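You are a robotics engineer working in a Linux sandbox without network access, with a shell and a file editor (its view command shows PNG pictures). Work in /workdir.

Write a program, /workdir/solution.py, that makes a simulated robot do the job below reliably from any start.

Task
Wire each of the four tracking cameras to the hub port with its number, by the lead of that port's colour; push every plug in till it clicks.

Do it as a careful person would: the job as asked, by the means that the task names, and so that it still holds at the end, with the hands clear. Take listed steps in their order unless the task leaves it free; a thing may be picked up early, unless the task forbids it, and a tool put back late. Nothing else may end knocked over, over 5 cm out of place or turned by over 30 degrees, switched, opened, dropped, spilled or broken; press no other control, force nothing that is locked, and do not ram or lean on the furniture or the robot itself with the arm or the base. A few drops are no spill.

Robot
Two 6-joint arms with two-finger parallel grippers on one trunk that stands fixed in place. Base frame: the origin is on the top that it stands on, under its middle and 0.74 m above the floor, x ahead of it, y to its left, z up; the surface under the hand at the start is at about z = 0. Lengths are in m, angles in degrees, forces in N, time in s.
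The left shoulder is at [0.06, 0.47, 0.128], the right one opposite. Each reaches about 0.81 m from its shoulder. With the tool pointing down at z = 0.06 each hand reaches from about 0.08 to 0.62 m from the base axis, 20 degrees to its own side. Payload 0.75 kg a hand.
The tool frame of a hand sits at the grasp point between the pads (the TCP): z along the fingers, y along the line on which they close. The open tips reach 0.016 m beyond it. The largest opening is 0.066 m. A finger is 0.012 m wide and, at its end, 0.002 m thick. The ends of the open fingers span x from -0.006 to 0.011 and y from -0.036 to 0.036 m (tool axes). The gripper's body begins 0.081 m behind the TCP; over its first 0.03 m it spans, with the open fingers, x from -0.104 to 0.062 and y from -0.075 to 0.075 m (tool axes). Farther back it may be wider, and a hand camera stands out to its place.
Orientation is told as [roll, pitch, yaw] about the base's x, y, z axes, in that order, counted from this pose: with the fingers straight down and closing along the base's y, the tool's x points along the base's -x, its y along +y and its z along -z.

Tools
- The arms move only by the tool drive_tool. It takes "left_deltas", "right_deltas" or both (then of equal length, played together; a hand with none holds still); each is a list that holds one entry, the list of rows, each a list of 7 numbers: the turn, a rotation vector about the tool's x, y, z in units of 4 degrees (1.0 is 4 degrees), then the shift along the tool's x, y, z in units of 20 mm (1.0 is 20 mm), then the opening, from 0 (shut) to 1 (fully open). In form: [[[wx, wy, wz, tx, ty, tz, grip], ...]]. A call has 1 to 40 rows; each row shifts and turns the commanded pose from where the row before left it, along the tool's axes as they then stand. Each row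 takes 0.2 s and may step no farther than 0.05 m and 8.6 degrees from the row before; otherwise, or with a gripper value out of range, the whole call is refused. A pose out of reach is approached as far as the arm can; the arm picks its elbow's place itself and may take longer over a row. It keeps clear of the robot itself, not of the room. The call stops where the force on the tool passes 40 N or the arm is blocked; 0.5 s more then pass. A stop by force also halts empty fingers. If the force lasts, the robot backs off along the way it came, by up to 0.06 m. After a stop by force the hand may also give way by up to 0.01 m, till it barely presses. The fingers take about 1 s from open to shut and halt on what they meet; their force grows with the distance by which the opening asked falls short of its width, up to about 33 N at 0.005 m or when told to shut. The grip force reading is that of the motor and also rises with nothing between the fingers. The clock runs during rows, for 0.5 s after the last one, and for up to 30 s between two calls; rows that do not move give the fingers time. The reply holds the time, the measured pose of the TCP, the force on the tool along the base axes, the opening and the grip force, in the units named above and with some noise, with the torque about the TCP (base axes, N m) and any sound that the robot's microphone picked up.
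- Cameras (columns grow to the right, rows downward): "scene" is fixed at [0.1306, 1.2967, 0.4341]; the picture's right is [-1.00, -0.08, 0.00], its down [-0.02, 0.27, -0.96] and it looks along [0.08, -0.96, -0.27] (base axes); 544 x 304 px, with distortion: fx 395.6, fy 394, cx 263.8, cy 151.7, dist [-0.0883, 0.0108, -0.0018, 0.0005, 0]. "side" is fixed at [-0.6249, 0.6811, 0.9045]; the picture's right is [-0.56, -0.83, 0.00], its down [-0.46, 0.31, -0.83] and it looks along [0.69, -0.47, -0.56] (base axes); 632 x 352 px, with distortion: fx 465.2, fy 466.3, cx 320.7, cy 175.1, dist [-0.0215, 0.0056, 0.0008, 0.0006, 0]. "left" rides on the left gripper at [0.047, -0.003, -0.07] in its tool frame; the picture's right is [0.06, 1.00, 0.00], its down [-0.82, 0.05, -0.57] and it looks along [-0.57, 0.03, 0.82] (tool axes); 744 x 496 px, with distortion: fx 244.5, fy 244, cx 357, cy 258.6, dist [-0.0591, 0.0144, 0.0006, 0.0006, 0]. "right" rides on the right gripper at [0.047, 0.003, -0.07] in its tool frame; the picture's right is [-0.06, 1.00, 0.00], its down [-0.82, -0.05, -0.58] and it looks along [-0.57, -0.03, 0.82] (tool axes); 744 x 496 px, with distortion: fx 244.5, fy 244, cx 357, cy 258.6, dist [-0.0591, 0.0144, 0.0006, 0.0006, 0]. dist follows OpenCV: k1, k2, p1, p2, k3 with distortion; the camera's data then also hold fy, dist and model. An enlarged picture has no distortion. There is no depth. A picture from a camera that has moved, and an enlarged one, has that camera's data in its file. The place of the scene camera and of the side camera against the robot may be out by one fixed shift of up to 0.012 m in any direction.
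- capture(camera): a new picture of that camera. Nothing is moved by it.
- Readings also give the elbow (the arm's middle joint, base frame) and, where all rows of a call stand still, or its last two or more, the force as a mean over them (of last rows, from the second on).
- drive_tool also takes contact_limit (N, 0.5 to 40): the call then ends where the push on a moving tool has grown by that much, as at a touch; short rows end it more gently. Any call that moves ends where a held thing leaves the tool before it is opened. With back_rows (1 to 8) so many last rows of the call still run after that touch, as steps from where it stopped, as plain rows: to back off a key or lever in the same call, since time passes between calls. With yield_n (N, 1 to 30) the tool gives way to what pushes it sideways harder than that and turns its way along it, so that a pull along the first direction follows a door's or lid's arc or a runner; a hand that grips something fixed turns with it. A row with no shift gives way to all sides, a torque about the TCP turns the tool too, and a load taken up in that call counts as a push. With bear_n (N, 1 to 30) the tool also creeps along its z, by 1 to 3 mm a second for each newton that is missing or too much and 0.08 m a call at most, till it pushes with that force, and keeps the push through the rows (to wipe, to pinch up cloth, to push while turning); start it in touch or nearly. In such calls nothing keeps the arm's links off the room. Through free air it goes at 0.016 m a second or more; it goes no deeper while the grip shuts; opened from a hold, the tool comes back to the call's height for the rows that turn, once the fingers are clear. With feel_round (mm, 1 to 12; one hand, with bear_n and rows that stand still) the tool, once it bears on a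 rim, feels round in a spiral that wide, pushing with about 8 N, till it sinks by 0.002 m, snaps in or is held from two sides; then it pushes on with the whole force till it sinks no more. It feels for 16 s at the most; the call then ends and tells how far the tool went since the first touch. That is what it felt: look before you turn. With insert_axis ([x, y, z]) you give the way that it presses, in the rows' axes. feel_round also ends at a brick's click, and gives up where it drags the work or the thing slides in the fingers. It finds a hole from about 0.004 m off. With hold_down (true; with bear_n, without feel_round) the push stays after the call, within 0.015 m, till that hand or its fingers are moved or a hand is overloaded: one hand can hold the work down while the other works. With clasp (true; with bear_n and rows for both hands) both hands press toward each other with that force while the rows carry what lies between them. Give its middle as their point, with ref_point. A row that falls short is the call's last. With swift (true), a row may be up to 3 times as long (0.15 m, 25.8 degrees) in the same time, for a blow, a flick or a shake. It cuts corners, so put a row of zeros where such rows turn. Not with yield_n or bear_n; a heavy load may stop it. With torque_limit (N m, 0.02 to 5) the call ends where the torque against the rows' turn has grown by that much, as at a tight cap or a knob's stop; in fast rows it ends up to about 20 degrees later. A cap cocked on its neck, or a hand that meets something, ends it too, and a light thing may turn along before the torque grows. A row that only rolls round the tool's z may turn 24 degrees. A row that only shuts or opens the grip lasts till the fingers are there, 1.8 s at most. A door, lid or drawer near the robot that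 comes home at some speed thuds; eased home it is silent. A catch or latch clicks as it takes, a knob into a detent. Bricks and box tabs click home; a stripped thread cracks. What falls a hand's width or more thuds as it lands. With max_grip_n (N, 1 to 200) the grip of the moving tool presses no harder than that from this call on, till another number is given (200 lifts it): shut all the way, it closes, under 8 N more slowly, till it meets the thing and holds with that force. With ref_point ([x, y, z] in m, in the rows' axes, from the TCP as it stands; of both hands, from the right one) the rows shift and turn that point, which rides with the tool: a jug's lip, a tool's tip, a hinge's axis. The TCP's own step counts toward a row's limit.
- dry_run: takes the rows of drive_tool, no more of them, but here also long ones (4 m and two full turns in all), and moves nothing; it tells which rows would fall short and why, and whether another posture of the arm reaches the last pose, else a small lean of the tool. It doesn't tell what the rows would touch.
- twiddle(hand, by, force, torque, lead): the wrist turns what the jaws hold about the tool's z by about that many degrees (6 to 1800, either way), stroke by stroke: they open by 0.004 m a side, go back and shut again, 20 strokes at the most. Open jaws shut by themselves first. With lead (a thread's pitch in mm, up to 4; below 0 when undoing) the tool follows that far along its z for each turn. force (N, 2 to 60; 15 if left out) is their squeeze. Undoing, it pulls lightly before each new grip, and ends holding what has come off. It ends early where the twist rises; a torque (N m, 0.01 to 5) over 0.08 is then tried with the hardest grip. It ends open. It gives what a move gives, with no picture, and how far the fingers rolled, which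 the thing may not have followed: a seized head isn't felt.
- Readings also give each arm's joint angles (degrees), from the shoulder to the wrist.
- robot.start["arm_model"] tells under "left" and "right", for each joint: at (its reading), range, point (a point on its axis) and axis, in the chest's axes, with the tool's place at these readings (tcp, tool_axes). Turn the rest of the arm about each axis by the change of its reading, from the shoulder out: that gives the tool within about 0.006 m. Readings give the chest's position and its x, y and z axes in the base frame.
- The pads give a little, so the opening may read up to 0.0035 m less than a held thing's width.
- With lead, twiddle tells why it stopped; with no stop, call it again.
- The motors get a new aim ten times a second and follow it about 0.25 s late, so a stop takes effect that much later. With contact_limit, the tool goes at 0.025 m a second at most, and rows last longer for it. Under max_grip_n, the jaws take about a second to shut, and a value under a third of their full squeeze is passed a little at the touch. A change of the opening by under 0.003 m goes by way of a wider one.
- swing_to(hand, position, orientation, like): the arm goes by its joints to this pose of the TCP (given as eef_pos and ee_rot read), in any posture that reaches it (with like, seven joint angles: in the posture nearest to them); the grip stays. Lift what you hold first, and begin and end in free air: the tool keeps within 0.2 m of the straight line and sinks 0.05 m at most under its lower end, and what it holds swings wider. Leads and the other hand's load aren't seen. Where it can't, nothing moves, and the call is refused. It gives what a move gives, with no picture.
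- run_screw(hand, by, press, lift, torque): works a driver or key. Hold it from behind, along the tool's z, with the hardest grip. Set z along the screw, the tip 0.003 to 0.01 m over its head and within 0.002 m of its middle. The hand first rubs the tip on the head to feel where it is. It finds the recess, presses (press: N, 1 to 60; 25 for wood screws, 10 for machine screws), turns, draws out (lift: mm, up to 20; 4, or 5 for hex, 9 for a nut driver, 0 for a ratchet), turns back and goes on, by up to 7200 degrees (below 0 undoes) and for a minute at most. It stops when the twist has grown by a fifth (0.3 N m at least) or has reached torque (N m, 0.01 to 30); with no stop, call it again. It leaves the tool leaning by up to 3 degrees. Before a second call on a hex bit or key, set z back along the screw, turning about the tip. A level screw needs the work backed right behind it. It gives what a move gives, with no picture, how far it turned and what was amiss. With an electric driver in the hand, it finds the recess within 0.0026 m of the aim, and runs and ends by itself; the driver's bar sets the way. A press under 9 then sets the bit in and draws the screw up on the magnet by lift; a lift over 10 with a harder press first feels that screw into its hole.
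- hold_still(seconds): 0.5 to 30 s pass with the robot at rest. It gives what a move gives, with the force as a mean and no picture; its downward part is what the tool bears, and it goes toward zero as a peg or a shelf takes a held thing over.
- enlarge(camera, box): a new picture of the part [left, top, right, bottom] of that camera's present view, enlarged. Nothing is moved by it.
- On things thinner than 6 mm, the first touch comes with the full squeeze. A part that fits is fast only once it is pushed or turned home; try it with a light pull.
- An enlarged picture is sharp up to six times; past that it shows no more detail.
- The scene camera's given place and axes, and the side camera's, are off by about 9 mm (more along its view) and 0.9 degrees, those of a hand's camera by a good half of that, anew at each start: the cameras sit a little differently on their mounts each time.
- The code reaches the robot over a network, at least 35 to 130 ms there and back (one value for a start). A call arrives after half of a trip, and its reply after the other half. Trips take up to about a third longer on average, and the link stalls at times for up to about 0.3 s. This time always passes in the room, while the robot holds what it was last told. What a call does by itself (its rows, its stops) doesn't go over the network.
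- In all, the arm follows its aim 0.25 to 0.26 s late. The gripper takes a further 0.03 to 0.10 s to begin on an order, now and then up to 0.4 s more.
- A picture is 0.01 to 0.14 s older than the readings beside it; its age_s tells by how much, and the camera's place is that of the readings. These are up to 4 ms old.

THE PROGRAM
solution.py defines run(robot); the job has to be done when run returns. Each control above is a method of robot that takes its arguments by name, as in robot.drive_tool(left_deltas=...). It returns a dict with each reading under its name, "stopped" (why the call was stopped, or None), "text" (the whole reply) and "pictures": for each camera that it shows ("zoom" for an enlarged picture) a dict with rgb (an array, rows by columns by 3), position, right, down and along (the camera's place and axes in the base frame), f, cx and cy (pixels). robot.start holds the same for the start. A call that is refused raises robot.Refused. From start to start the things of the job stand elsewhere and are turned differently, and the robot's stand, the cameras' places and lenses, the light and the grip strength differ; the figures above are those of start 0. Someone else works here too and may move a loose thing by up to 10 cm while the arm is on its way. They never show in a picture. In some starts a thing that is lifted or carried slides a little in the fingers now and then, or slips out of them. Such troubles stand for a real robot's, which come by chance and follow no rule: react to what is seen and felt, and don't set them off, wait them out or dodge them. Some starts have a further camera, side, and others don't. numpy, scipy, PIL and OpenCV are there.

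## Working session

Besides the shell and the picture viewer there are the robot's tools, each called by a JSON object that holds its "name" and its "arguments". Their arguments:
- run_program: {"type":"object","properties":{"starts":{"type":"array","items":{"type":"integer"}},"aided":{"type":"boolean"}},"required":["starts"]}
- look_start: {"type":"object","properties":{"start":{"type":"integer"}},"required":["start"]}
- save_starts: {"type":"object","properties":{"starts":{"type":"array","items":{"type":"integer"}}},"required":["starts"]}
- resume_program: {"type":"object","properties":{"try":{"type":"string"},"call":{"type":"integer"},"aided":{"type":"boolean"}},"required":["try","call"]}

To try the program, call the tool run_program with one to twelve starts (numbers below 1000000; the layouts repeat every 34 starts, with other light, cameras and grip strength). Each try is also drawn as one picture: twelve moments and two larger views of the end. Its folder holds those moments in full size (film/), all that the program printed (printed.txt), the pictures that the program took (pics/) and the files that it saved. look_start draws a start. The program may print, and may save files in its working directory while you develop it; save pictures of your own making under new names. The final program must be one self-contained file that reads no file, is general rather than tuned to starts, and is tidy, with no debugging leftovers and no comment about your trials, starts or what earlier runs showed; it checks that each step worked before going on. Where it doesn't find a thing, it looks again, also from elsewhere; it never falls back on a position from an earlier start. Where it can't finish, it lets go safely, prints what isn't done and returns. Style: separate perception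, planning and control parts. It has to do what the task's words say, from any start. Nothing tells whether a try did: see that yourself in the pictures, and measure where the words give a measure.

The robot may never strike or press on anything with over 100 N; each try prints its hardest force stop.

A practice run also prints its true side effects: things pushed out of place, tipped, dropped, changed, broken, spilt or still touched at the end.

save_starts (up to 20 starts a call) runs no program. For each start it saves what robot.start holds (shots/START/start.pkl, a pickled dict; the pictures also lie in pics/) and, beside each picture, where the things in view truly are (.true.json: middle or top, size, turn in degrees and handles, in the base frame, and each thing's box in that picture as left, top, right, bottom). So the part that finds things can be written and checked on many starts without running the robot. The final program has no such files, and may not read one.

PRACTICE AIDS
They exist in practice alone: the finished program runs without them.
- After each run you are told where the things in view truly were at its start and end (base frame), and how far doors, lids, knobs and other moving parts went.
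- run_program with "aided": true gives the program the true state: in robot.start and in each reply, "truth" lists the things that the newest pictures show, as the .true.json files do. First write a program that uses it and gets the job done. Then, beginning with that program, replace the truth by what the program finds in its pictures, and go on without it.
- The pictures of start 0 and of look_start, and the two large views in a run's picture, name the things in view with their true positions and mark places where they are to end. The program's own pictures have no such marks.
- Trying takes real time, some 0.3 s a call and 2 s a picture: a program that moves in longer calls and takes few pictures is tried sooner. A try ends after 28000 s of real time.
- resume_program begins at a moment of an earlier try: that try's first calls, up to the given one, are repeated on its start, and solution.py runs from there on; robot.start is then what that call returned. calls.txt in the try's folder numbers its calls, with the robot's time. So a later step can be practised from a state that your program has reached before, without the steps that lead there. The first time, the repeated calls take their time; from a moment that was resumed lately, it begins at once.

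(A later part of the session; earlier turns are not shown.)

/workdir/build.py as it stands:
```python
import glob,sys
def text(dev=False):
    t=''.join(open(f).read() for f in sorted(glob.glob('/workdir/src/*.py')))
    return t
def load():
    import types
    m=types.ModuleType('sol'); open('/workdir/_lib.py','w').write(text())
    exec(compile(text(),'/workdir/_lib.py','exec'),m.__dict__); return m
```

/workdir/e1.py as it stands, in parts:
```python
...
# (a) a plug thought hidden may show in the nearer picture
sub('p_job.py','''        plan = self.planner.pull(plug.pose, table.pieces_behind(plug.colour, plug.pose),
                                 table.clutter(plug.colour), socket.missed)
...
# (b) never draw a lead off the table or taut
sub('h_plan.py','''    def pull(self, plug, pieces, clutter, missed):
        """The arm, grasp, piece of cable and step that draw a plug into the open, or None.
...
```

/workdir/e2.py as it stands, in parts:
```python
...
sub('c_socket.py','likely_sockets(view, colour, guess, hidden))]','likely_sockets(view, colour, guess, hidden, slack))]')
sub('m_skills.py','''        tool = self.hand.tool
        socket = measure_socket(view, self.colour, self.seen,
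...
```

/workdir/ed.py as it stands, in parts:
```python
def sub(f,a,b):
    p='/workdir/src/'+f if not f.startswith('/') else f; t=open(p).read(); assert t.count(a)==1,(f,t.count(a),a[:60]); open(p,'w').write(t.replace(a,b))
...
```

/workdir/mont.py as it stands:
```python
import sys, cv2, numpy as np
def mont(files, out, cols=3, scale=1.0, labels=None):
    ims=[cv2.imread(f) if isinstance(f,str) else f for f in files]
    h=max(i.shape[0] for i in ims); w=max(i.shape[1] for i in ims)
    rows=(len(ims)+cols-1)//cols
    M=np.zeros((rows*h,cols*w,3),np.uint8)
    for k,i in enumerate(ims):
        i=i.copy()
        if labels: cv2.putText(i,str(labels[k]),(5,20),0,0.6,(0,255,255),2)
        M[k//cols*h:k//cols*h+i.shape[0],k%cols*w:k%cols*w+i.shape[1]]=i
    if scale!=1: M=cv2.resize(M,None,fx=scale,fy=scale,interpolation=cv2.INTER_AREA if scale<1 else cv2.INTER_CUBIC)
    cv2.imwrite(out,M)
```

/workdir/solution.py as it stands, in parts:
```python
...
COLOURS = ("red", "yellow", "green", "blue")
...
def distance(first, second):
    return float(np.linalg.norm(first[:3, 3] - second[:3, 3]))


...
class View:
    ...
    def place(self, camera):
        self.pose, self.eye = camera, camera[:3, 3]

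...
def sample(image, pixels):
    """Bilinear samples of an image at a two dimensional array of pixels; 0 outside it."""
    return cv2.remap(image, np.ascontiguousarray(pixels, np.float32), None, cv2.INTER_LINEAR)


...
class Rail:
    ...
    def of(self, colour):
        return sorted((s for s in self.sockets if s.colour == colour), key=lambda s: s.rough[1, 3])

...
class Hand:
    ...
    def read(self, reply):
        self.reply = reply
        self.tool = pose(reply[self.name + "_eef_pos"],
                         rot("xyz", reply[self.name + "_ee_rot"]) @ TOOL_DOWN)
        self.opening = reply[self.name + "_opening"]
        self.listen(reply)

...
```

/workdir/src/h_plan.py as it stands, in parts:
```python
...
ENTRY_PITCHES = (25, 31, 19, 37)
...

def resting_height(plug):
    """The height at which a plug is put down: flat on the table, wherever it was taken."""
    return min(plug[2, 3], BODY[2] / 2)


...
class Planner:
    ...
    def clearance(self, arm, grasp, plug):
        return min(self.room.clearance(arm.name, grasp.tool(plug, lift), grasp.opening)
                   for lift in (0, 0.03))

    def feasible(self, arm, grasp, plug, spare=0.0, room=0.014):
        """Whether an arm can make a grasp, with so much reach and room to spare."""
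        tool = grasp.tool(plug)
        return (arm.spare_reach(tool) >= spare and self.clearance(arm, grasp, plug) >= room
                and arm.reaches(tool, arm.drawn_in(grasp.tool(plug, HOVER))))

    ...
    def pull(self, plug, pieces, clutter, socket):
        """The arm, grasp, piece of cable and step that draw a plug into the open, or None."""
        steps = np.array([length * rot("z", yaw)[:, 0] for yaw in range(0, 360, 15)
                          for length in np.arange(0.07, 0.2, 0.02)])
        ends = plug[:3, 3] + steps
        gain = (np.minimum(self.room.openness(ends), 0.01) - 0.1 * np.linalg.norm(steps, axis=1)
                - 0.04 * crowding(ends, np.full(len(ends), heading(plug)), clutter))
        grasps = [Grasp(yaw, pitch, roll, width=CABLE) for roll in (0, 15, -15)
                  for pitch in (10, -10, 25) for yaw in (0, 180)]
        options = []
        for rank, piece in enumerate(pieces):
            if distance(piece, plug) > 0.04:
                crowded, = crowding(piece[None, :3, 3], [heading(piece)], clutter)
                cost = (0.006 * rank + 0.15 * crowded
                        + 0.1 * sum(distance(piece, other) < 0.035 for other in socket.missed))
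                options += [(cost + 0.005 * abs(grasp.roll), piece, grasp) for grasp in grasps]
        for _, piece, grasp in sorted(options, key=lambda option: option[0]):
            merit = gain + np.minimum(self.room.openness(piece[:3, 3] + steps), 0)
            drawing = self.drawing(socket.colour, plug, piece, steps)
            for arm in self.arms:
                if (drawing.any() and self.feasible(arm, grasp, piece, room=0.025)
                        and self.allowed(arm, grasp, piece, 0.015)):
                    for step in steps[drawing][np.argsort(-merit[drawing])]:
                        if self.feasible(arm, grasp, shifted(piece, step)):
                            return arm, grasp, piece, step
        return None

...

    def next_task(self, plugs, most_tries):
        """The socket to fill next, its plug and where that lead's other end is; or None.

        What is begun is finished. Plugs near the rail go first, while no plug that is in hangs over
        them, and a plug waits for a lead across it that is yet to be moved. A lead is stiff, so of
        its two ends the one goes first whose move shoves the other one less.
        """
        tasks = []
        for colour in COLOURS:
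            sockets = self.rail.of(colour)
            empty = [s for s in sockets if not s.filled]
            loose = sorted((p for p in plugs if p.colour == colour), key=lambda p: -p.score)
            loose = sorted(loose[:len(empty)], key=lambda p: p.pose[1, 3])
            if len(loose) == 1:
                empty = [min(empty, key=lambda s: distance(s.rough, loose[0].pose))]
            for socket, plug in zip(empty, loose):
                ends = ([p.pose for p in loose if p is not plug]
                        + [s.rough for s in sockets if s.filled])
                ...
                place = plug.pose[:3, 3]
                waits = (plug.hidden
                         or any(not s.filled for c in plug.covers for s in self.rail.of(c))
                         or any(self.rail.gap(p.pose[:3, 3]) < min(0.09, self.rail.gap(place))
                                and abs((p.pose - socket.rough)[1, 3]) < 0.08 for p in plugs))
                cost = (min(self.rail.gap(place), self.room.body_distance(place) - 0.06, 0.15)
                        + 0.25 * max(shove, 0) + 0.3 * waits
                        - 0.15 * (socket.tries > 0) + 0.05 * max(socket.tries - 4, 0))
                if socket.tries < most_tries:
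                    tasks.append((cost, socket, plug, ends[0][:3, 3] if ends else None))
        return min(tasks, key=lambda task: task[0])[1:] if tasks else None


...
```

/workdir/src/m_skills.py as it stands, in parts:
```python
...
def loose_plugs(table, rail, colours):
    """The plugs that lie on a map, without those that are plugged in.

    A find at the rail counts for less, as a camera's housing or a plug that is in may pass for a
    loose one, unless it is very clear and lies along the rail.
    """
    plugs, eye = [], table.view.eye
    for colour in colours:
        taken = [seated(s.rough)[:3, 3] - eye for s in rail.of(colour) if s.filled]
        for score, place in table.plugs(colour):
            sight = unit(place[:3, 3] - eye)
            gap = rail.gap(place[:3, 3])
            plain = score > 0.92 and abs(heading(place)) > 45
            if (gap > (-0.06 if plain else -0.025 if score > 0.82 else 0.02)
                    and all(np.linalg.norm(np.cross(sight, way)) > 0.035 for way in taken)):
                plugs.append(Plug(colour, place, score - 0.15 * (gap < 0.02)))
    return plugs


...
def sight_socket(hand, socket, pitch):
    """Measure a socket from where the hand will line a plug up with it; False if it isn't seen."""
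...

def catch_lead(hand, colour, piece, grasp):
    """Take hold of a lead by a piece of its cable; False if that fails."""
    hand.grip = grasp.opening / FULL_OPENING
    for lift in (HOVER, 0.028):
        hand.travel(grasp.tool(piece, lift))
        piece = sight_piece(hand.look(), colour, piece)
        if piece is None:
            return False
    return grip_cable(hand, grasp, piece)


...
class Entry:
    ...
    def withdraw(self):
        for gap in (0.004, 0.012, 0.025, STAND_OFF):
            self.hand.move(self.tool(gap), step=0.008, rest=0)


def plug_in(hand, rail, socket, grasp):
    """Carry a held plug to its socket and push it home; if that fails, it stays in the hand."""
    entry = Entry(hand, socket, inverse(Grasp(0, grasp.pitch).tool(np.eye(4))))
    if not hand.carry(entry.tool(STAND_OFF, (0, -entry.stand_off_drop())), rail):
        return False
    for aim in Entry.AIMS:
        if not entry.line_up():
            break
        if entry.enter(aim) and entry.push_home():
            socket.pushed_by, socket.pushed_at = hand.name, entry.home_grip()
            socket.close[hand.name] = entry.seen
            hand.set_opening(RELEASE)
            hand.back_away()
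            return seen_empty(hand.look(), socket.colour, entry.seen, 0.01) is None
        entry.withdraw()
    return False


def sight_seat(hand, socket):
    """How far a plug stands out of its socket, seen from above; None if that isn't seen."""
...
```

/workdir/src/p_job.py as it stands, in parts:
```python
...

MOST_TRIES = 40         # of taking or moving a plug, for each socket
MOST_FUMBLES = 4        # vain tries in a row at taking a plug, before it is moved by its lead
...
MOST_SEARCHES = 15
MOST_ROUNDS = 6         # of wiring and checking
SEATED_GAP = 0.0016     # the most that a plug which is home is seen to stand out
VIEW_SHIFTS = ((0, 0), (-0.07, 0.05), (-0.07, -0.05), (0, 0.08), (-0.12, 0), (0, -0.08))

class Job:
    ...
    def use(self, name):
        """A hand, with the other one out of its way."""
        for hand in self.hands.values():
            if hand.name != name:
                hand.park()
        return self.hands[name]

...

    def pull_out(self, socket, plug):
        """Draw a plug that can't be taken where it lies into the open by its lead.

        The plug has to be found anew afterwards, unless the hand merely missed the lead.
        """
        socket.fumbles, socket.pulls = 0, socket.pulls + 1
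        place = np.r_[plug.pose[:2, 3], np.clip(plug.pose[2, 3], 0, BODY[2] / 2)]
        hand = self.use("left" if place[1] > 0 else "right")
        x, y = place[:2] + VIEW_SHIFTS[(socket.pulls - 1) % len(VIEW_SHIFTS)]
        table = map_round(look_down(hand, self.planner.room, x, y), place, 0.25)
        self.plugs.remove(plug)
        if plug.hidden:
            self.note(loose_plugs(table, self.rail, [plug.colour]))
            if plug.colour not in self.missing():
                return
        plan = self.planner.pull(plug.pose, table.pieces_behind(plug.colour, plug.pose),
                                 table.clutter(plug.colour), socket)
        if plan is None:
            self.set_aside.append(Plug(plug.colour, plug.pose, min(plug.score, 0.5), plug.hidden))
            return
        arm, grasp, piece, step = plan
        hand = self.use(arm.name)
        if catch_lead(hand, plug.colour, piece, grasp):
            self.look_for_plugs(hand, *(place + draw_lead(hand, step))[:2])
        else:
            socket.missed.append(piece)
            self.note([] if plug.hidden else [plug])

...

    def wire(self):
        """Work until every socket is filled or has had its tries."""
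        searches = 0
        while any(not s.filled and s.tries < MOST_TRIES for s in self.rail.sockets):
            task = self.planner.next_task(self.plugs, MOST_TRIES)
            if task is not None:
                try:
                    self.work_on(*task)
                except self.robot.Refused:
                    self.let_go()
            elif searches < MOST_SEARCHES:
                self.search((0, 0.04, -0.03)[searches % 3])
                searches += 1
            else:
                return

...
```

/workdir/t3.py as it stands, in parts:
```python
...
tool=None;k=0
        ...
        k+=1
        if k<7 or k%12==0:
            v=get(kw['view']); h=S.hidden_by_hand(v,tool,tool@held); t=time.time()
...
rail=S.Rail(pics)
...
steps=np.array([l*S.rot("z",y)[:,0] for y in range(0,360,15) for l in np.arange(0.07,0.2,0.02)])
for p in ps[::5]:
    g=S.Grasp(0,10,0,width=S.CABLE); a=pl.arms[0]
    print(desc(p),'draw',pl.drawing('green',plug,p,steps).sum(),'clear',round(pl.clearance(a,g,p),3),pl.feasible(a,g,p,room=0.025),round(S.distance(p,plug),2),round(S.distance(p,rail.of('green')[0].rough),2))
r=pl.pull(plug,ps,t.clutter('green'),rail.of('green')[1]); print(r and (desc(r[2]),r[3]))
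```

```bash
cd /workdir && cat > e3.py <<'E'
from ed import *
sub('h_plan.py','''        for _, piece, grasp in sorted(options, key=lambda option: option[0]):
''','''        options.sort(key=lambda option: option[0])
        for room, (_, piece, grasp) in itertools.product((0.025, 0.012), options):
''')
sub('h_plan.py','self.feasible(arm, grasp, piece, room=0.025)','self.feasible(arm, grasp, piece, room=room)')
sub('m_skills.py','def catch_lead(hand, colour, piece, grasp):','def catch_lead(hand, room, colour, piece, grasp):')
sub('m_skills.py','''        if piece is None:
            return False
    return grip_cable''','''        if piece is None or room.clearance(hand.name, grasp.tool(piece), grasp.opening) < 0:
            return False
    return grip_cable''')
sub('p_job.py','catch_lead(hand, plug.colour, piece, grasp)','catch_lead(hand, self.planner.room, plug.colour, piece, grasp)')
sub('p_job.py','''    def pull_out(self, socket, plug):''','''    def survey(self, plug):
        """Measure the sockets by a plug, whose rough places may bar a grasp; True if any is new."""
        name = nearer_hand(plug.pose)
        near = [s for s in self.rail.sockets
                if not s.filled and name not in s.close and distance(s.rough, plug.pose) < 0.15]
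        return any([sight_socket(self.use(name), s, ENTRY_PITCHES[0]) for s in near])

    def pull_out(self, socket, plug):''')
sub('p_job.py','''self.use("left" if place[1] > 0 else "right")''','''self.use(nearer_hand(plug.pose))''')
sub('p_job.py','''        if plan is None:
            self.pull_out(socket, plug)
            return
''','''        if plan is None:
            if not self.survey(plug):
                self.pull_out(socket, plug)
            return
''')
sub('h_plan.py','''def resting_height(plug):''','''def nearer_hand(place):
    return "left" if place[1, 3] > 0 else "right"


def resting_height(plug):''')
# tries are counted for a lead
sub('p_job.py','MOST_TRIES = 40         # of taking or moving a plug, for each socket','MOST_TRIES = 60         # of taking or moving a plug, for each lead')
sub('p_job.py','''        """Work until every socket is filled or has had its tries."""''','''        """Work until every lead is plugged in or has had its tries."""''')
sub('p_job.py','''        while any(not s.filled and s.tries < MOST_TRIES for s in self.rail.sockets):
            task = self.planner.next_task(self.plugs, MOST_TRIES)
''','''        while colours := self.unfinished():
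            task = self.planner.next_task(self.plugs, colours)
''')
sub('p_job.py','''    def wire(self):''','''    def unfinished(self):
        """The colours of the leads that are not plugged in and have tries left."""
        return [colour for colour in COLOURS
                if not all(s.filled for s in self.rail.of(colour))
                and sum(s.tries for s in self.rail.of(colour)) < MOST_TRIES]

    def wire(self):''')
sub('h_plan.py','def next_task(self, plugs, most_tries):','def next_task(self, plugs, colours):')
sub('h_plan.py','''        for colour in COLOURS:
            sockets = self.rail.of(colour)''','''        for colour in colours:
            sockets = self.rail.of(colour)''')
sub('h_plan.py','''                if socket.tries < most_tries:
                    tasks.append((cost, socket, plug, ends[0][:3, 3] if ends else None))
''','''                tasks.append((cost, socket, plug, ends[0][:3, 3] if ends else None))
''')
E
python3 e3.py; awk 'length>100' src/*.py; sed -i "s/^r=pl.pull/rail.of('green')[1].close['left']=S.pose((0.385,0.41,0.03)); rail.of('red')[1].close['left']=S.pose((0.375,0.285,0.03)); r=pl.pull/; s/if k<7 or k%12==0/if k<2/; s/for p in ps\[::5\]/for p in ps[:0]/" t3.py; python3 t3.py; python3 mk.py dbg.py; grep -n "\.tries" solution.py
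```

```text
71 [ 410.  -330.4   24.9] [-3.   1.7  0.2] [ 423.  -315.6   36.5] 1.49
[('green', '[376.  74.  24.] [0. 0. 5.]'), ('green', '[341. 436.  13.] [0. 0. 5.]')]
('[309.  350.3   3. ] [ 0.   0.  68.3]', array([-0.095 , -0.1645,  0.    ]))
872:        self.tries = self.fumbles = self.pulls = self.pushes = 0
1291:                        - 0.15 * (socket.tries > 0) + 0.05 * max(socket.tries - 4, 0))
2053:        socket.tries -= sight_socket(self.use(arm.name), socket, pitch)
2067:        socket.tries += 1
2088:                and sum(s.tries for s in self.rail.of(colour)) < MOST_TRIES]
2281:    if r: say('TASK',r[0].colour,'socket y',int(r[0].rough[1,3]*1000),'plug',D(r[1].pose),'gap',int(1000*pl.rail.gap(r[1].pose[:3,3])),'tries',r[0].tries,'hidden'*r[1].hidden)
```

```bash
cd /workdir && cat > e4.py <<'E'
from ed import *
sub('m_skills.py','''        entry.withdraw()
    return False
''','''        entry.withdraw()
    if not entry.found:
        del socket.close[hand.name]
    return False
''')
E
python3 e4.py; python3 mk.py dbg.py; python3 -c "import ast;ast.parse(open('solution.py').read())"
```

```text
(no output)
```

{"name": "run_program", "arguments": {"starts": [3426,6829]}}

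```text
start 3426: the program ran to its end; ended at 853 s after 689 calls; force stops 0; side effects: none; picture: runs/047_start3426/film.png
truly, at the start (base frame, m): blue lead middle [0.091, -0.017, 0.003]; blue plug middle [0.104, 0.304, 0.008], turned -2.0 degrees; blue plug middle [0.078, -0.339, 0.008], turned 178.0 degrees; red lead middle [0.211, 0.177, 0.003]; red plug middle [0.23, 0.498, 0.008], turned -3.0 degrees; red plug middle [0.194, -0.144, 0.008], turned 177.0 degrees; green lead middle [0.31, -0.041, 0.003]; green plug middle [0.325, 0.28, 0.008], turned -3.0 degrees; green plug middle [0.297, -0.362, 0.008], turned 177.0 degrees; yellow lead middle [0.268, 0.068, 0.003]; yellow plug middle [0.289, 0.389, 0.008], turned -4.0 degrees; yellow plug middle [0.245, -0.252, 0.008], turned 176.0 degrees
truly, at the end (base frame, m): blue lead middle [0.226, -0.006, 0.015]; blue plug middle [0.361, -0.004, 0.034], turned -92.0 degrees; blue plug middle [0.361, -0.145, 0.034], turned -90.0 degrees; red lead middle [0.232, 0.267, 0.014]; red plug middle [0.361, 0.286, 0.034], turned -93.0 degrees; red plug middle [0.361, 0.145, 0.034], turned -90.0 degrees; green lead middle [0.227, 0.229, 0.016]; green plug middle [0.361, 0.415, 0.034], turned -90.0 degrees; green plug middle [0.361, 0.045, 0.034], turned -90.0 degrees; yellow lead middle [0.218, -0.086, 0.011]; yellow plug middle [0.361, -0.275, 0.034], turned -90.0 degrees
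{'search': 2, 'take': 34, 'gripfail': 6, 'in': 8, 'down': 8, 'touch': 1, 'badhold': 2, 'pull': 3, 'short': 1, 'heldfail': 3, 'out': 2, 'seatunseen': 1, 'again': 1, 'letgo': 1}

start 6829: the program ran to its end; ended at 1205 s after 808 calls; force stops 2, the hardest at 41 N; side effects: none; picture: runs/047_start6829/film.png
truly, at the start (base frame, m): blue lead middle [0.254, -0.123, 0.003]; blue plug middle [0.249, 0.198, 0.008], turned 1.0 degrees; blue plug middle [0.259, -0.445, 0.008], turned -179.0 degrees; red lead middle [0.354, -0.076, 0.005]; red plug middle [0.292, 0.235, 0.008], turned 4.0 degrees; red plug middle [0.407, -0.391, 0.008], turned -180.0 degrees; green lead middle [0.382, 0.11, 0.006]; green plug middle [0.393, 0.429, 0.008], turned -7.0 degrees; green plug middle [0.32, -0.196, 0.008], turned 146.0 degrees; yellow lead middle [0.386, -0.04, 0.006]; yellow plug middle [0.391, 0.28, 0.008], turned -3.0 degrees; yellow plug middle [0.367, -0.359, 0.008], turned 173.0 degrees
truly, at the end (base frame, m): blue lead middle [0.264, -0.084, 0.014]; blue plug middle [0.411, -0.055, 0.034], turned -91.0 degrees; blue plug middle [0.411, -0.195, 0.034], turned -90.0 degrees; red lead middle [0.331, 0.102, 0.037]; red plug middle [0.411, 0.235, 0.034], turned -89.0 degrees; red plug middle [0.411, 0.096, 0.034], turned 88.0 degrees; green lead middle [0.269, 0.183, 0.013]; green plug middle [0.411, 0.365, 0.034], turned -90.0 degrees; green plug middle [0.411, -0.005, 0.034], turned -90.0 degrees; yellow lead middle [0.285, -0.124, 0.012]; yellow plug middle [0.411, 0.045, 0.034], turned -91.0 degrees; yellow plug middle [0.411, -0.325, 0.034], turned -90.0 degrees
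{'search': 1, 'take': 50, 'down': 14, 'in': 8, 'touch': 3, 'forcestop': 2, 'short': 6, 'closefail': 2, 'gripfail': 3, 'pull': 1, 'pullfail': 1, 'out': 5, 'handed': 1, 'seatunseen': 2, 'again': 1, 'letgo': 1}
```

```bash
cd /workdir; ps aux --sort=-%cpu | head -4 | cut -c1-150; cat > e5.py <<'E'
from ed import *
sub('p_job.py','''MOST_ROUNDS = 6         # of wiring and checking
''','''MOST_ROUNDS = 6         # of wiring and checking
MOST_SECONDS = 1800     # after which no further plug is taken up
''')
sub('p_job.py','''        """The colours of the leads that are not plugged in and have tries left."""
''','''        """The colours of the leads that are not plugged in and have tries and time left."""
        if max(hand.reply["time"] for hand in self.hands.values()) > MOST_SECONDS:
            return []
''')
E
python3 e5.py; awk 'length>100' src/*.py; python3 mk.py; python3 -c "import solution; print('ok')"; grep -n "development\|pickle\|open(" solution.py; cp solution.py solution_048.py; rm -rf src_048; cp -r src src_048; grep "SEAT\|AGAIN" runs/047_start*/trace.txt | cut -c1-90; grep -B3 "passed its limit\|blocked" runs/047_start6829/trace.txt | cut -c1-170; python3 -c "
import random; s=random.sample(range(10000,1000000),10); print(s,[n%34 for n in s])"
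```

```text
USER       PID %CPU %MEM    VSZ   RSS TTY      STAT START   TIME COMMAND
root      8565  0.6  0.0      0     0 ?        I    04:32   3:38 [kdamond.0]
root         1  0.5  0.3  66592 14124 ?        S<Ll Dec23   7:26 /process_api --firecracker-init --addr 0.0.0.0:2024 --max-ws-buffer-size 32768 --bloc
ok
runs/047_start3426/trace.txt:  777 c646 SEAT #165 blue 8 0.6
runs/047_start3426/trace.txt:  779 c648 SEAT #166 green 60 0.3
runs/047_start3426/trace.txt:  781 c650 SEAT #167 yellow 108 0.4
runs/047_start3426/trace.txt:  783 c652 SEAT #168 red 159 0.3
runs/047_start3426/trace.txt:  786 c654 SEAT #169 red 296 None
runs/047_start3426/trace.txt:  788 c656 SEAT #170 green 423 0.6
runs/047_start3426/trace.txt:  794 c659 SEAT #171 yellow -274 0.7
runs/047_start3426/trace.txt:  796 c661 SEAT #172 blue -143 0.4
runs/047_start3426/trace.txt:  827 c671 PUSHED AGAIN red True 6
runs/047_start3426/trace.txt:  830 c673 SEAT #173 blue 8 0.7
runs/047_start3426/trace.txt:  832 c675 SEAT #174 green 60 0.4
runs/047_start3426/trace.txt:  834 c677 SEAT #175 yellow 108 0.5
runs/047_start3426/trace.txt:  836 c679 SEAT #176 red 159 0.3
runs/047_start3426/trace.txt:  839 c681 SEAT #177 red 296 0.7
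runs/047_start3426/trace.txt:  842 c683 SEAT #178 green 423 0.6
runs/047_start3426/trace.txt:  847 c686 SEAT #179 yellow -274 0.7
runs/047_start3426/trace.txt:  849 c688 SEAT #180 blue -143 0.4
runs/047_start6829/trace.txt: 1125 c765 SEAT #192 yellow 33 0.5
runs/047_start6829/trace.txt: 1127 c767 SEAT #193 red 83 None
runs/047_start6829/trace.txt: 1130 c769 SEAT #194 red 224 0.5
runs/047_start6829/trace.txt: 1132 c771 SEAT #195 green 356 0.4
runs/047_start6829/trace.txt: 1138 c774 SEAT #196 yellow -315 0.2
runs/047_start6829/trace.txt: 1140 c776 SEAT #197 blue -185 0.3
runs/047_start6829/trace.txt: 1143 c778 SEAT #198 blue -44 0.5
runs/047_start6829/trace.txt: 1145 c780 SEAT #199 green 5 0.5
runs/047_start6829/trace.txt: 1178 c790 PUSHED AGAIN red True 4
runs/047_start6829/trace.txt: 1180 c792 SEAT #200 yellow 33 0.5
runs/047_start6829/trace.txt: 1182 c794 SEAT #201 red 83 None
runs/047_start6829/trace.txt: 1185 c796 SEAT #202 red 224 0.4
runs/047_start6829/trace.txt: 1188 c798 SEAT #203 green 356 0.4
runs/047_start6829/trace.txt: 1193 c801 SEAT #204 yellow -315 0.2
runs/047_start6829/trace.txt: 1196 c803 SEAT #205 blue -185 0.4
runs/047_start6829/trace.txt: 1198 c805 SEAT #206 blue -44 0.5
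runs/047_start6829/trace.txt: 1201 c807 SEAT #207 green 5 0.5
  239 c187  take right grasp(90,15,0) clear -15
  242 c189   loose #51 [('r', 0.85, 419, -400, -89)]
  242 c189   lying #51 red [422.1, -401.8, 0.2] [-22, -5, -91] 0.75
  244 c190     ! right stopped in row 3 (right hand): the force on the tool passed its limit at 40 N 
  244 c190     ! move short right [413.0, -388.9, 63.3] [180, 14, -179] wanted [418.3, -401.7, 50.1] [180, 15, 179]
  244 c191   loose #52 [('r', 0.85, 421, -401, -89)]
  244 c191   lying #52 red [417.2, -400.0, 7.7] [4, 0, -90] 0.79
  248 c194     ! right stopped in row 2 (right hand): the force on the tool passed its limit at 41 N 
[730951, 495157, 99822, 980176, 23420, 917346, 955819, 899301, 293289, 550695] [19, 15, 32, 24, 28, 26, 11, 1, 5, 31]
```

{"name": "run_program", "arguments": {"starts": [730951,495157,99822,980176,23420,917346,955819,899301,293289,550695]}}

```text
start 730951: the program ran to its end; ended at 619 s after 491 calls; force stops 0; side effects: none; picture: runs/048_start730951/film.png
truly, at the start (base frame, m): blue lead middle [0.182, -0.049, 0.011]; blue plug middle [0.198, 0.265, 0.009], turned -77.0 degrees; blue plug middle [0.152, -0.361, 0.009], turned -3.0 degrees; red lead middle [0.182, 0.079, 0.003]; red plug middle [0.177, 0.397, 0.008], turned -7.0 degrees; red plug middle [0.184, -0.24, 0.008], turned 174.0 degrees; green lead middle [0.334, 0.17, 0.003]; green plug middle [0.303, 0.487, 0.008], turned 6.0 degrees; green plug middle [0.351, -0.149, 0.008], turned -177.0 degrees; yellow lead middle [0.307, -0.098, 0.004]; yellow plug middle [0.321, 0.223, 0.008], turned 3.0 degrees; yellow plug middle [0.28, -0.417, 0.008], turned 175.0 degrees
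truly, at the end (base frame, m): blue lead middle [0.213, -0.069, 0.019]; blue plug middle [0.361, -0.054, 0.035], turned 89.0 degrees; blue plug middle [0.361, -0.195, 0.034], turned 90.0 degrees; red lead middle [0.239, 0.086, 0.016]; red plug middle [0.361, 0.235, 0.034], turned -90.0 degrees; red plug middle [0.361, 0.095, 0.034], turned -90.0 degrees; green lead middle [0.233, 0.148, 0.014]; green plug middle [0.361, 0.365, 0.034], turned -90.0 degrees; green plug middle [0.361, -0.005, 0.034], turned -90.0 degrees; yellow lead middle [0.218, -0.147, 0.015]; yellow plug middle [0.361, 0.045, 0.034], turned -90.0 degrees; yellow plug middle [0.361, -0.325, 0.034], turned -90.0 degrees

start 495157: the program ran to its end; ended at 635 s after 494 calls; force stops 1, the hardest at 40 N; side effects: none; picture: runs/048_start495157/film.png
truly, at the start (base frame, m): blue lead middle [0.26, -0.052, 0.003]; blue plug middle [0.289, 0.261, 0.008], turned -17.0 degrees; blue plug middle [0.242, -0.368, 0.008], turned 173.0 degrees; red lead middle [0.327, 0.147, 0.003]; red plug middle [0.35, 0.466, 0.008], turned -4.0 degrees; red plug middle [0.301, -0.168, 0.008], turned -177.0 degrees; green lead middle [0.358, 0.043, 0.004]; green plug middle [0.266, 0.336, 0.008], turned 5.0 degrees; green plug middle [0.382, -0.266, 0.008], turned 170.0 degrees; yellow lead middle [0.294, 0.024, 0.005]; yellow plug middle [0.317, 0.34, 0.008], turned 5.0 degrees; yellow plug middle [0.333, -0.281, 0.008], turned -149.0 degrees
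truly, at the end (base frame, m): blue lead middle [0.261, -0.07, 0.016]; blue plug middle [0.411, -0.055, 0.034], turned -90.0 degrees; blue plug middle [0.411, -0.195, 0.034], turned -90.0 degrees; red lead middle [0.26, 0.117, 0.018]; red plug middle [0.411, 0.235, 0.034], turned -89.0 degrees; red plug middle [0.411, 0.094, 0.034], turned -89.0 degrees; green lead middle [0.276, 0.155, 0.013]; green plug middle [0.411, 0.365, 0.034], turned -89.0 degrees; green plug middle [0.411, -0.005, 0.034], turned -90.0 degrees; yellow lead middle [0.27, -0.127, 0.012]; yellow plug middle [0.411, 0.045, 0.034], turned -91.0 degrees; yellow plug middle [0.411, -0.325, 0.034], turned -90.0 degrees

start 99822: the program ran to its end; ended at 552 s after 394 calls; force stops 0; side effects: none; picture: runs/048_start99822/film.png
truly, at the start (base frame, m): blue lead middle [0.312, -0.187, 0.003]; blue plug middle [0.29, 0.133, 0.008], turned 2.0 degrees; blue plug middle [0.31, -0.507, 0.008], turned 180.0 degrees; red lead middle [0.217, -0.11, 0.003]; red plug middle [0.198, 0.211, 0.008], turned 4.0 degrees; red plug middle [0.238, -0.431, 0.008], turned -176.0 degrees; green lead middle [0.254, 0.073, 0.003]; green plug middle [0.216, 0.392, 0.008], turned 8.0 degrees; green plug middle [0.278, -0.249, 0.008], turned 180.0 degrees; yellow lead middle [0.355, 0.034, 0.003]; yellow plug middle [0.301, 0.351, 0.008], turned 9.0 degrees; yellow plug middle [0.406, -0.283, 0.008], turned -171.0 degrees
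truly, at the end (base frame, m): blue lead middle [0.256, -0.137, 0.015]; blue plug middle [0.411, -0.104, 0.035], turned -91.0 degrees; blue plug middle [0.412, -0.245, 0.034], turned -90.0 degrees; red lead middle [0.266, 0.066, 0.014]; red plug middle [0.411, 0.185, 0.034], turned -90.0 degrees; red plug middle [0.411, 0.045, 0.034], turned -89.0 degrees; green lead middle [0.28, 0.103, 0.012]; green plug middle [0.411, 0.315, 0.034], turned -90.0 degrees; green plug middle [0.411, -0.055, 0.034], turned -90.0 degrees; yellow lead middle [0.268, -0.193, 0.012]; yellow plug middle [0.411, -0.005, 0.034], turned -90.0 degrees; yellow plug middle [0.411, -0.375, 0.034], turned -90.0 degrees

start 980176: the program ran to its end; ended at 1875 s after 1252 calls; force stops 1, the hardest at 40 N; side effects: none; picture: runs/048_start980176/film.png
truly, at the start (base frame, m): blue lead middle [0.243, -0.146, 0.003]; blue plug middle [0.263, 0.171, 0.008], turned 5.0 degrees; blue plug middle [0.174, -0.457, 0.008], turned 172.0 degrees; red lead middle [0.135, 0.075, 0.003]; red plug middle [0.181, 0.393, 0.008], turned -8.0 degrees; red plug middle [0.093, -0.244, 0.008], turned 172.0 degrees; green lead middle [0.217, -0.051, 0.004]; green plug middle [0.2, 0.266, 0.008], turned 2.0 degrees; green plug middle [0.259, -0.364, 0.008], turned -166.0 degrees; yellow lead middle [0.301, 0.008, 0.003]; yellow plug middle [0.313, 0.329, 0.008], turned -1.0 degrees; yellow plug middle [0.283, -0.312, 0.008], turned 177.0 degrees
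truly, at the end (base frame, m): blue lead middle [0.207, -0.087, 0.014]; blue plug middle [0.361, -0.055, 0.035], turned -90.0 degrees; blue plug middle [0.361, -0.195, 0.034], turned -90.0 degrees; red lead middle [0.213, 0.118, 0.013]; red plug middle [0.361, 0.235, 0.034], turned -90.0 degrees; red plug middle [0.359, 0.095, 0.033], turned -90.0 degrees; green lead middle [0.228, 0.155, 0.011]; green plug middle [0.36, 0.365, 0.033], turned -89.0 degrees; green plug middle [0.361, -0.005, 0.034], turned -90.0 degrees; yellow lead middle [0.218, -0.143, 0.012]; yellow plug middle [0.361, 0.045, 0.034], turned -90.0 degrees; yellow plug middle [0.361, -0.325, 0.034], turned -90.0 degrees
Not done: the red lead has 1 of its 2 plugs in.
Not done: the green lead has 1 of its 2 plugs in.

start 23420: the program ran to its end; ended at 548 s after 426 calls; force stops 0; side effects: none; picture: runs/048_start23420/film.png
truly, at the start (base frame, m): blue lead middle [0.321, -0.106, 0.004]; blue plug middle [0.335, 0.208, 0.008], turned 12.0 degrees; blue plug middle [0.228, -0.409, 0.008], turned 165.0 degrees; red lead middle [0.237, 0.163, 0.003]; red plug middle [0.26, 0.484, 0.008], turned -4.0 degrees; red plug middle [0.217, -0.158, 0.008], turned 176.0 degrees; green lead middle [0.369, 0.098, 0.003]; green plug middle [0.381, 0.419, 0.008], turned -1.0 degrees; green plug middle [0.354, -0.224, 0.008], turned 178.0 degrees; yellow lead middle [0.305, -0.015, 0.003]; yellow plug middle [0.31, 0.303, 0.008], turned -1.0 degrees; yellow plug middle [0.291, -0.324, 0.008], turned 159.0 degrees
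truly, at the end (base frame, m): blue lead middle [0.25, -0.099, 0.014]; blue plug middle [0.41, -0.055, 0.034], turned -90.0 degrees; blue plug middle [0.411, -0.195, 0.034], turned -90.0 degrees; red lead middle [0.262, 0.133, 0.015]; red plug middle [0.411, 0.235, 0.034], turned -90.0 degrees; red plug middle [0.411, 0.095, 0.034], turned -90.0 degrees; green lead middle [0.289, 0.146, 0.013]; green plug middle [0.411, 0.364, 0.034], turned -89.0 degrees; green plug middle [0.411, -0.005, 0.034], turned -90.0 degrees; yellow lead middle [0.268, -0.139, 0.013]; yellow plug middle [0.411, 0.045, 0.035], turned -91.0 degrees; yellow plug middle [0.411, -0.325, 0.034], turned -90.0 degrees

start 917346: the program ran to its end; ended at 792 s after 681 calls; force stops 0; side effects: none; picture: runs/048_start917346/film.png
truly, at the start (base frame, m): blue lead middle [0.091, -0.017, 0.003]; blue plug middle [0.104, 0.304, 0.008], turned -2.0 degrees; blue plug middle [0.078, -0.339, 0.008], turned 178.0 degrees; red lead middle [0.211, 0.177, 0.003]; red plug middle [0.23, 0.498, 0.008], turned -3.0 degrees; red plug middle [0.194, -0.144, 0.008], turned 177.0 degrees; green lead middle [0.31, -0.041, 0.003]; green plug middle [0.325, 0.28, 0.008], turned -3.0 degrees; green plug middle [0.297, -0.362, 0.008], turned 177.0 degrees; yellow lead middle [0.268, 0.068, 0.003]; yellow plug middle [0.289, 0.389, 0.008], turned -4.0 degrees; yellow plug middle [0.245, -0.252, 0.008], turned 176.0 degrees
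truly, at the end (base frame, m): blue lead middle [0.198, -0.057, 0.014]; blue plug middle [0.361, -0.005, 0.034], turned -91.0 degrees; blue plug middle [0.361, -0.145, 0.034], turned -90.0 degrees; red lead middle [0.201, 0.216, 0.011]; red plug middle [0.361, 0.286, 0.034], turned -94.0 degrees; red plug middle [0.361, 0.145, 0.034], turned -90.0 degrees; green lead middle [0.221, 0.225, 0.015]; green plug middle [0.361, 0.415, 0.035], turned -90.0 degrees; green plug middle [0.361, 0.045, 0.034], turned -90.0 degrees; yellow lead middle [0.22, -0.081, 0.012]; yellow plug middle [0.361, 0.095, 0.034], turned -91.0 degrees; yellow plug middle [0.361, -0.275, 0.034], turned -90.0 degrees

start 955819: the program ran to its end; ended at 639 s after 444 calls; force stops 0; side effects: none; picture: runs/048_start955819/film.png
truly, at the start (base frame, m): blue lead middle [0.311, 0.075, 0.004]; blue plug middle [0.334, 0.395, 0.008], turned -3.0 degrees; blue plug middle [0.252, -0.239, 0.008], turned 160.0 degrees; red lead middle [0.283, -0.116, 0.003]; red plug middle [0.249, 0.199, 0.008], turned -1.0 degrees; red plug middle [0.327, -0.431, 0.008], turned -173.0 degrees; green lead middle [0.414, 0.094, 0.004]; green plug middle [0.427, 0.411, 0.008], turned 2.0 degrees; green plug middle [0.362, -0.22, 0.008], turned 171.0 degrees; yellow lead middle [0.435, -0.084, 0.003]; yellow plug middle [0.403, 0.226, 0.008], turned 20.0 degrees; yellow plug middle [0.427, -0.401, 0.008], turned -176.0 degrees
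truly, at the end (base frame, m): blue lead middle [0.297, -0.176, 0.014]; blue plug middle [0.461, -0.105, 0.035], turned -90.0 degrees; blue plug middle [0.461, -0.245, 0.034], turned -90.0 degrees; red lead middle [0.375, 0.018, 0.029]; red plug middle [0.461, 0.184, 0.034], turned -89.0 degrees; red plug middle [0.461, 0.045, 0.034], turned -90.0 degrees; green lead middle [0.321, 0.127, 0.011]; green plug middle [0.461, 0.315, 0.034], turned -90.0 degrees; green plug middle [0.461, -0.055, 0.034], turned -90.0 degrees; yellow lead middle [0.318, -0.188, 0.012]; yellow plug middle [0.461, -0.005, 0.034], turned -90.0 degrees; yellow plug middle [0.461, -0.376, 0.034], turned -88.0 degrees

start 899301: the program ran to its end; ended at 852 s after 615 calls; force stops 1, the hardest at 40 N; side effects: none; picture: runs/048_start899301/film.png
truly, at the start (base frame, m): blue lead middle [0.194, -0.16, 0.005]; blue plug middle [0.191, 0.158, 0.008], turned -10.0 degrees; blue plug middle [0.243, -0.477, 0.008], turned -169.0 degrees; red lead middle [0.149, -0.022, 0.003]; red plug middle [0.124, 0.296, 0.008], turned 3.0 degrees; red plug middle [0.166, -0.34, 0.008], turned -177.0 degrees; green lead middle [0.3, 0.088, 0.003]; green plug middle [0.293, 0.409, 0.008], turned 1.0 degrees; green plug middle [0.309, -0.233, 0.008], turned -179.0 degrees; yellow lead middle [0.359, -0.059, 0.003]; yellow plug middle [0.366, 0.263, 0.008], turned -1.0 degrees; yellow plug middle [0.351, -0.38, 0.008], turned 179.0 degrees
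truly, at the end (base frame, m): blue lead middle [0.197, -0.175, 0.014]; blue plug middle [0.361, -0.105, 0.035], turned -90.0 degrees; blue plug middle [0.361, -0.245, 0.034], turned -90.0 degrees; red lead middle [0.199, 0.107, 0.014]; red plug middle [0.361, 0.185, 0.034], turned -89.0 degrees; red plug middle [0.361, 0.045, 0.034], turned -90.0 degrees; green lead middle [0.22, 0.139, 0.012]; green plug middle [0.361, 0.315, 0.034], turned -90.0 degrees; green plug middle [0.361, -0.054, 0.034], turned -93.0 degrees; yellow lead middle [0.218, -0.187, 0.013]; yellow plug middle [0.361, -0.005, 0.034], turned -90.0 degrees; yellow plug middle [0.361, -0.375, 0.034], turned -90.0 degrees

start 293289: the program ran to its end; ended at 541 s after 390 calls; force stops 0; side effects: none; picture: runs/048_start293289/film.png
truly, at the start (base frame, m): blue lead middle [0.282, -0.133, 0.004]; blue plug middle [0.286, 0.184, 0.008], turned 5.0 degrees; blue plug middle [0.273, -0.453, 0.008], turned 178.0 degrees; red lead middle [0.199, 0.01, 0.003]; red plug middle [0.203, 0.332, 0.008], turned -1.0 degrees; red plug middle [0.197, -0.311, 0.008], turned 179.0 degrees; green lead middle [0.315, 0.16, 0.005]; green plug middle [0.321, 0.479, 0.008], turned 0.0 degrees; green plug middle [0.363, -0.151, 0.008], turned -156.0 degrees; yellow lead middle [0.351, -0.059, 0.003]; yellow plug middle [0.389, 0.26, 0.008], turned -7.0 degrees; yellow plug middle [0.312, -0.378, 0.008], turned 173.0 degrees
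truly, at the end (base frame, m): blue lead middle [0.249, -0.112, 0.013]; blue plug middle [0.411, -0.055, 0.035], turned -90.0 degrees; blue plug middle [0.412, -0.195, 0.034], turned -90.0 degrees; red lead middle [0.25, 0.156, 0.013]; red plug middle [0.411, 0.235, 0.034], turned -90.0 degrees; red plug middle [0.411, 0.095, 0.034], turned -90.0 degrees; green lead middle [0.298, 0.135, 0.011]; green plug middle [0.411, 0.365, 0.034], turned -89.0 degrees; green plug middle [0.411, -0.005, 0.034], turned -89.0 degrees; yellow lead middle [0.271, -0.139, 0.011]; yellow plug middle [0.411, 0.045, 0.034], turned -90.0 degrees; yellow plug middle [0.411, -0.325, 0.034], turned -90.0 degrees

start 550695: the program ran to its end; ended at 611 s after 442 calls; force stops 1, the hardest at 40 N; side effects: none; picture: runs/048_start550695/film.png
truly, at the start (base frame, m): blue lead middle [0.232, -0.177, 0.003]; blue plug middle [0.197, 0.142, 0.008], turned 6.0 degrees; blue plug middle [0.267, -0.497, 0.008], turned -174.0 degrees; red lead middle [0.385, 0.078, 0.004]; red plug middle [0.3, 0.384, 0.008], turned 11.0 degrees; red plug middle [0.425, -0.234, 0.008], turned 175.0 degrees; green lead middle [0.298, -0.089, 0.003]; green plug middle [0.333, 0.23, 0.012], turned -8.0 degrees; green plug middle [0.273, -0.411, 0.008], turned 176.0 degrees; yellow lead middle [0.373, 0.028, 0.003]; yellow plug middle [0.382, 0.348, 0.008], turned 1.0 degrees; yellow plug middle [0.357, -0.292, 0.008], turned 179.0 degrees
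truly, at the end (base frame, m): blue lead middle [0.297, -0.178, 0.014]; blue plug middle [0.461, -0.105, 0.034], turned -90.0 degrees; blue plug middle [0.461, -0.246, 0.034], turned -88.0 degrees; red lead middle [0.315, 0.106, 0.014]; red plug middle [0.461, 0.185, 0.035], turned -91.0 degrees; red plug middle [0.461, 0.044, 0.034], turned -89.0 degrees; green lead middle [0.318, 0.121, 0.014]; green plug middle [0.461, 0.314, 0.034], turned -88.0 degrees; green plug middle [0.461, -0.055, 0.035], turned -90.0 degrees; yellow lead middle [0.321, -0.181, 0.012]; yellow plug middle [0.461, -0.005, 0.034], turned -90.0 degrees; yellow plug middle [0.461, -0.375, 0.034], turned -90.0 degrees
```

```bash
cd /workdir && cmp solution.py runs/048_start980176/solution.py && echo same; cat runs/048_*/printed.txt; python3 - <<'E'
from dev import *
d='runs/048_start980176'
calls=[l.split() for l in open(d+'/calls.txt')]
long=[(c[0],c[1],round(float(n[1])-float(c[1]),1)) for c,n in zip(calls,calls[1:]) if float(n[1])-float(c[1])>9]
print(long)
pt=[(int(c[0]),float(c[1])) for c in calls if c[3] in('capture','enlarge')]
fs=sorted([f for f in glob.glob(d+'/pics/*.png') if not f.split('/')[-1].startswith('000')],key=lambda f:int(f.split('/')[-1].split('_')[0]))
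print(len(pt),len(fs))
idx=np.linspace(len(fs)*0.2,len(fs)-8,24).astype(int)
mont([cv2.resize(cv2.imread(fs[i]),(744,496)) for i in idx],'v/a.png',6,0.42,['%d s c%d'%(pt[i][1],pt[i][0]) for i in idx])
E
```

```text
same
Not done: the red lead has 1 of its 2 plugs in.
Not done: the green lead has 1 of its 2 plugs in.
[('263', '359.5', 9.3), ('265', '368.9', 11.2)]
435 435
```

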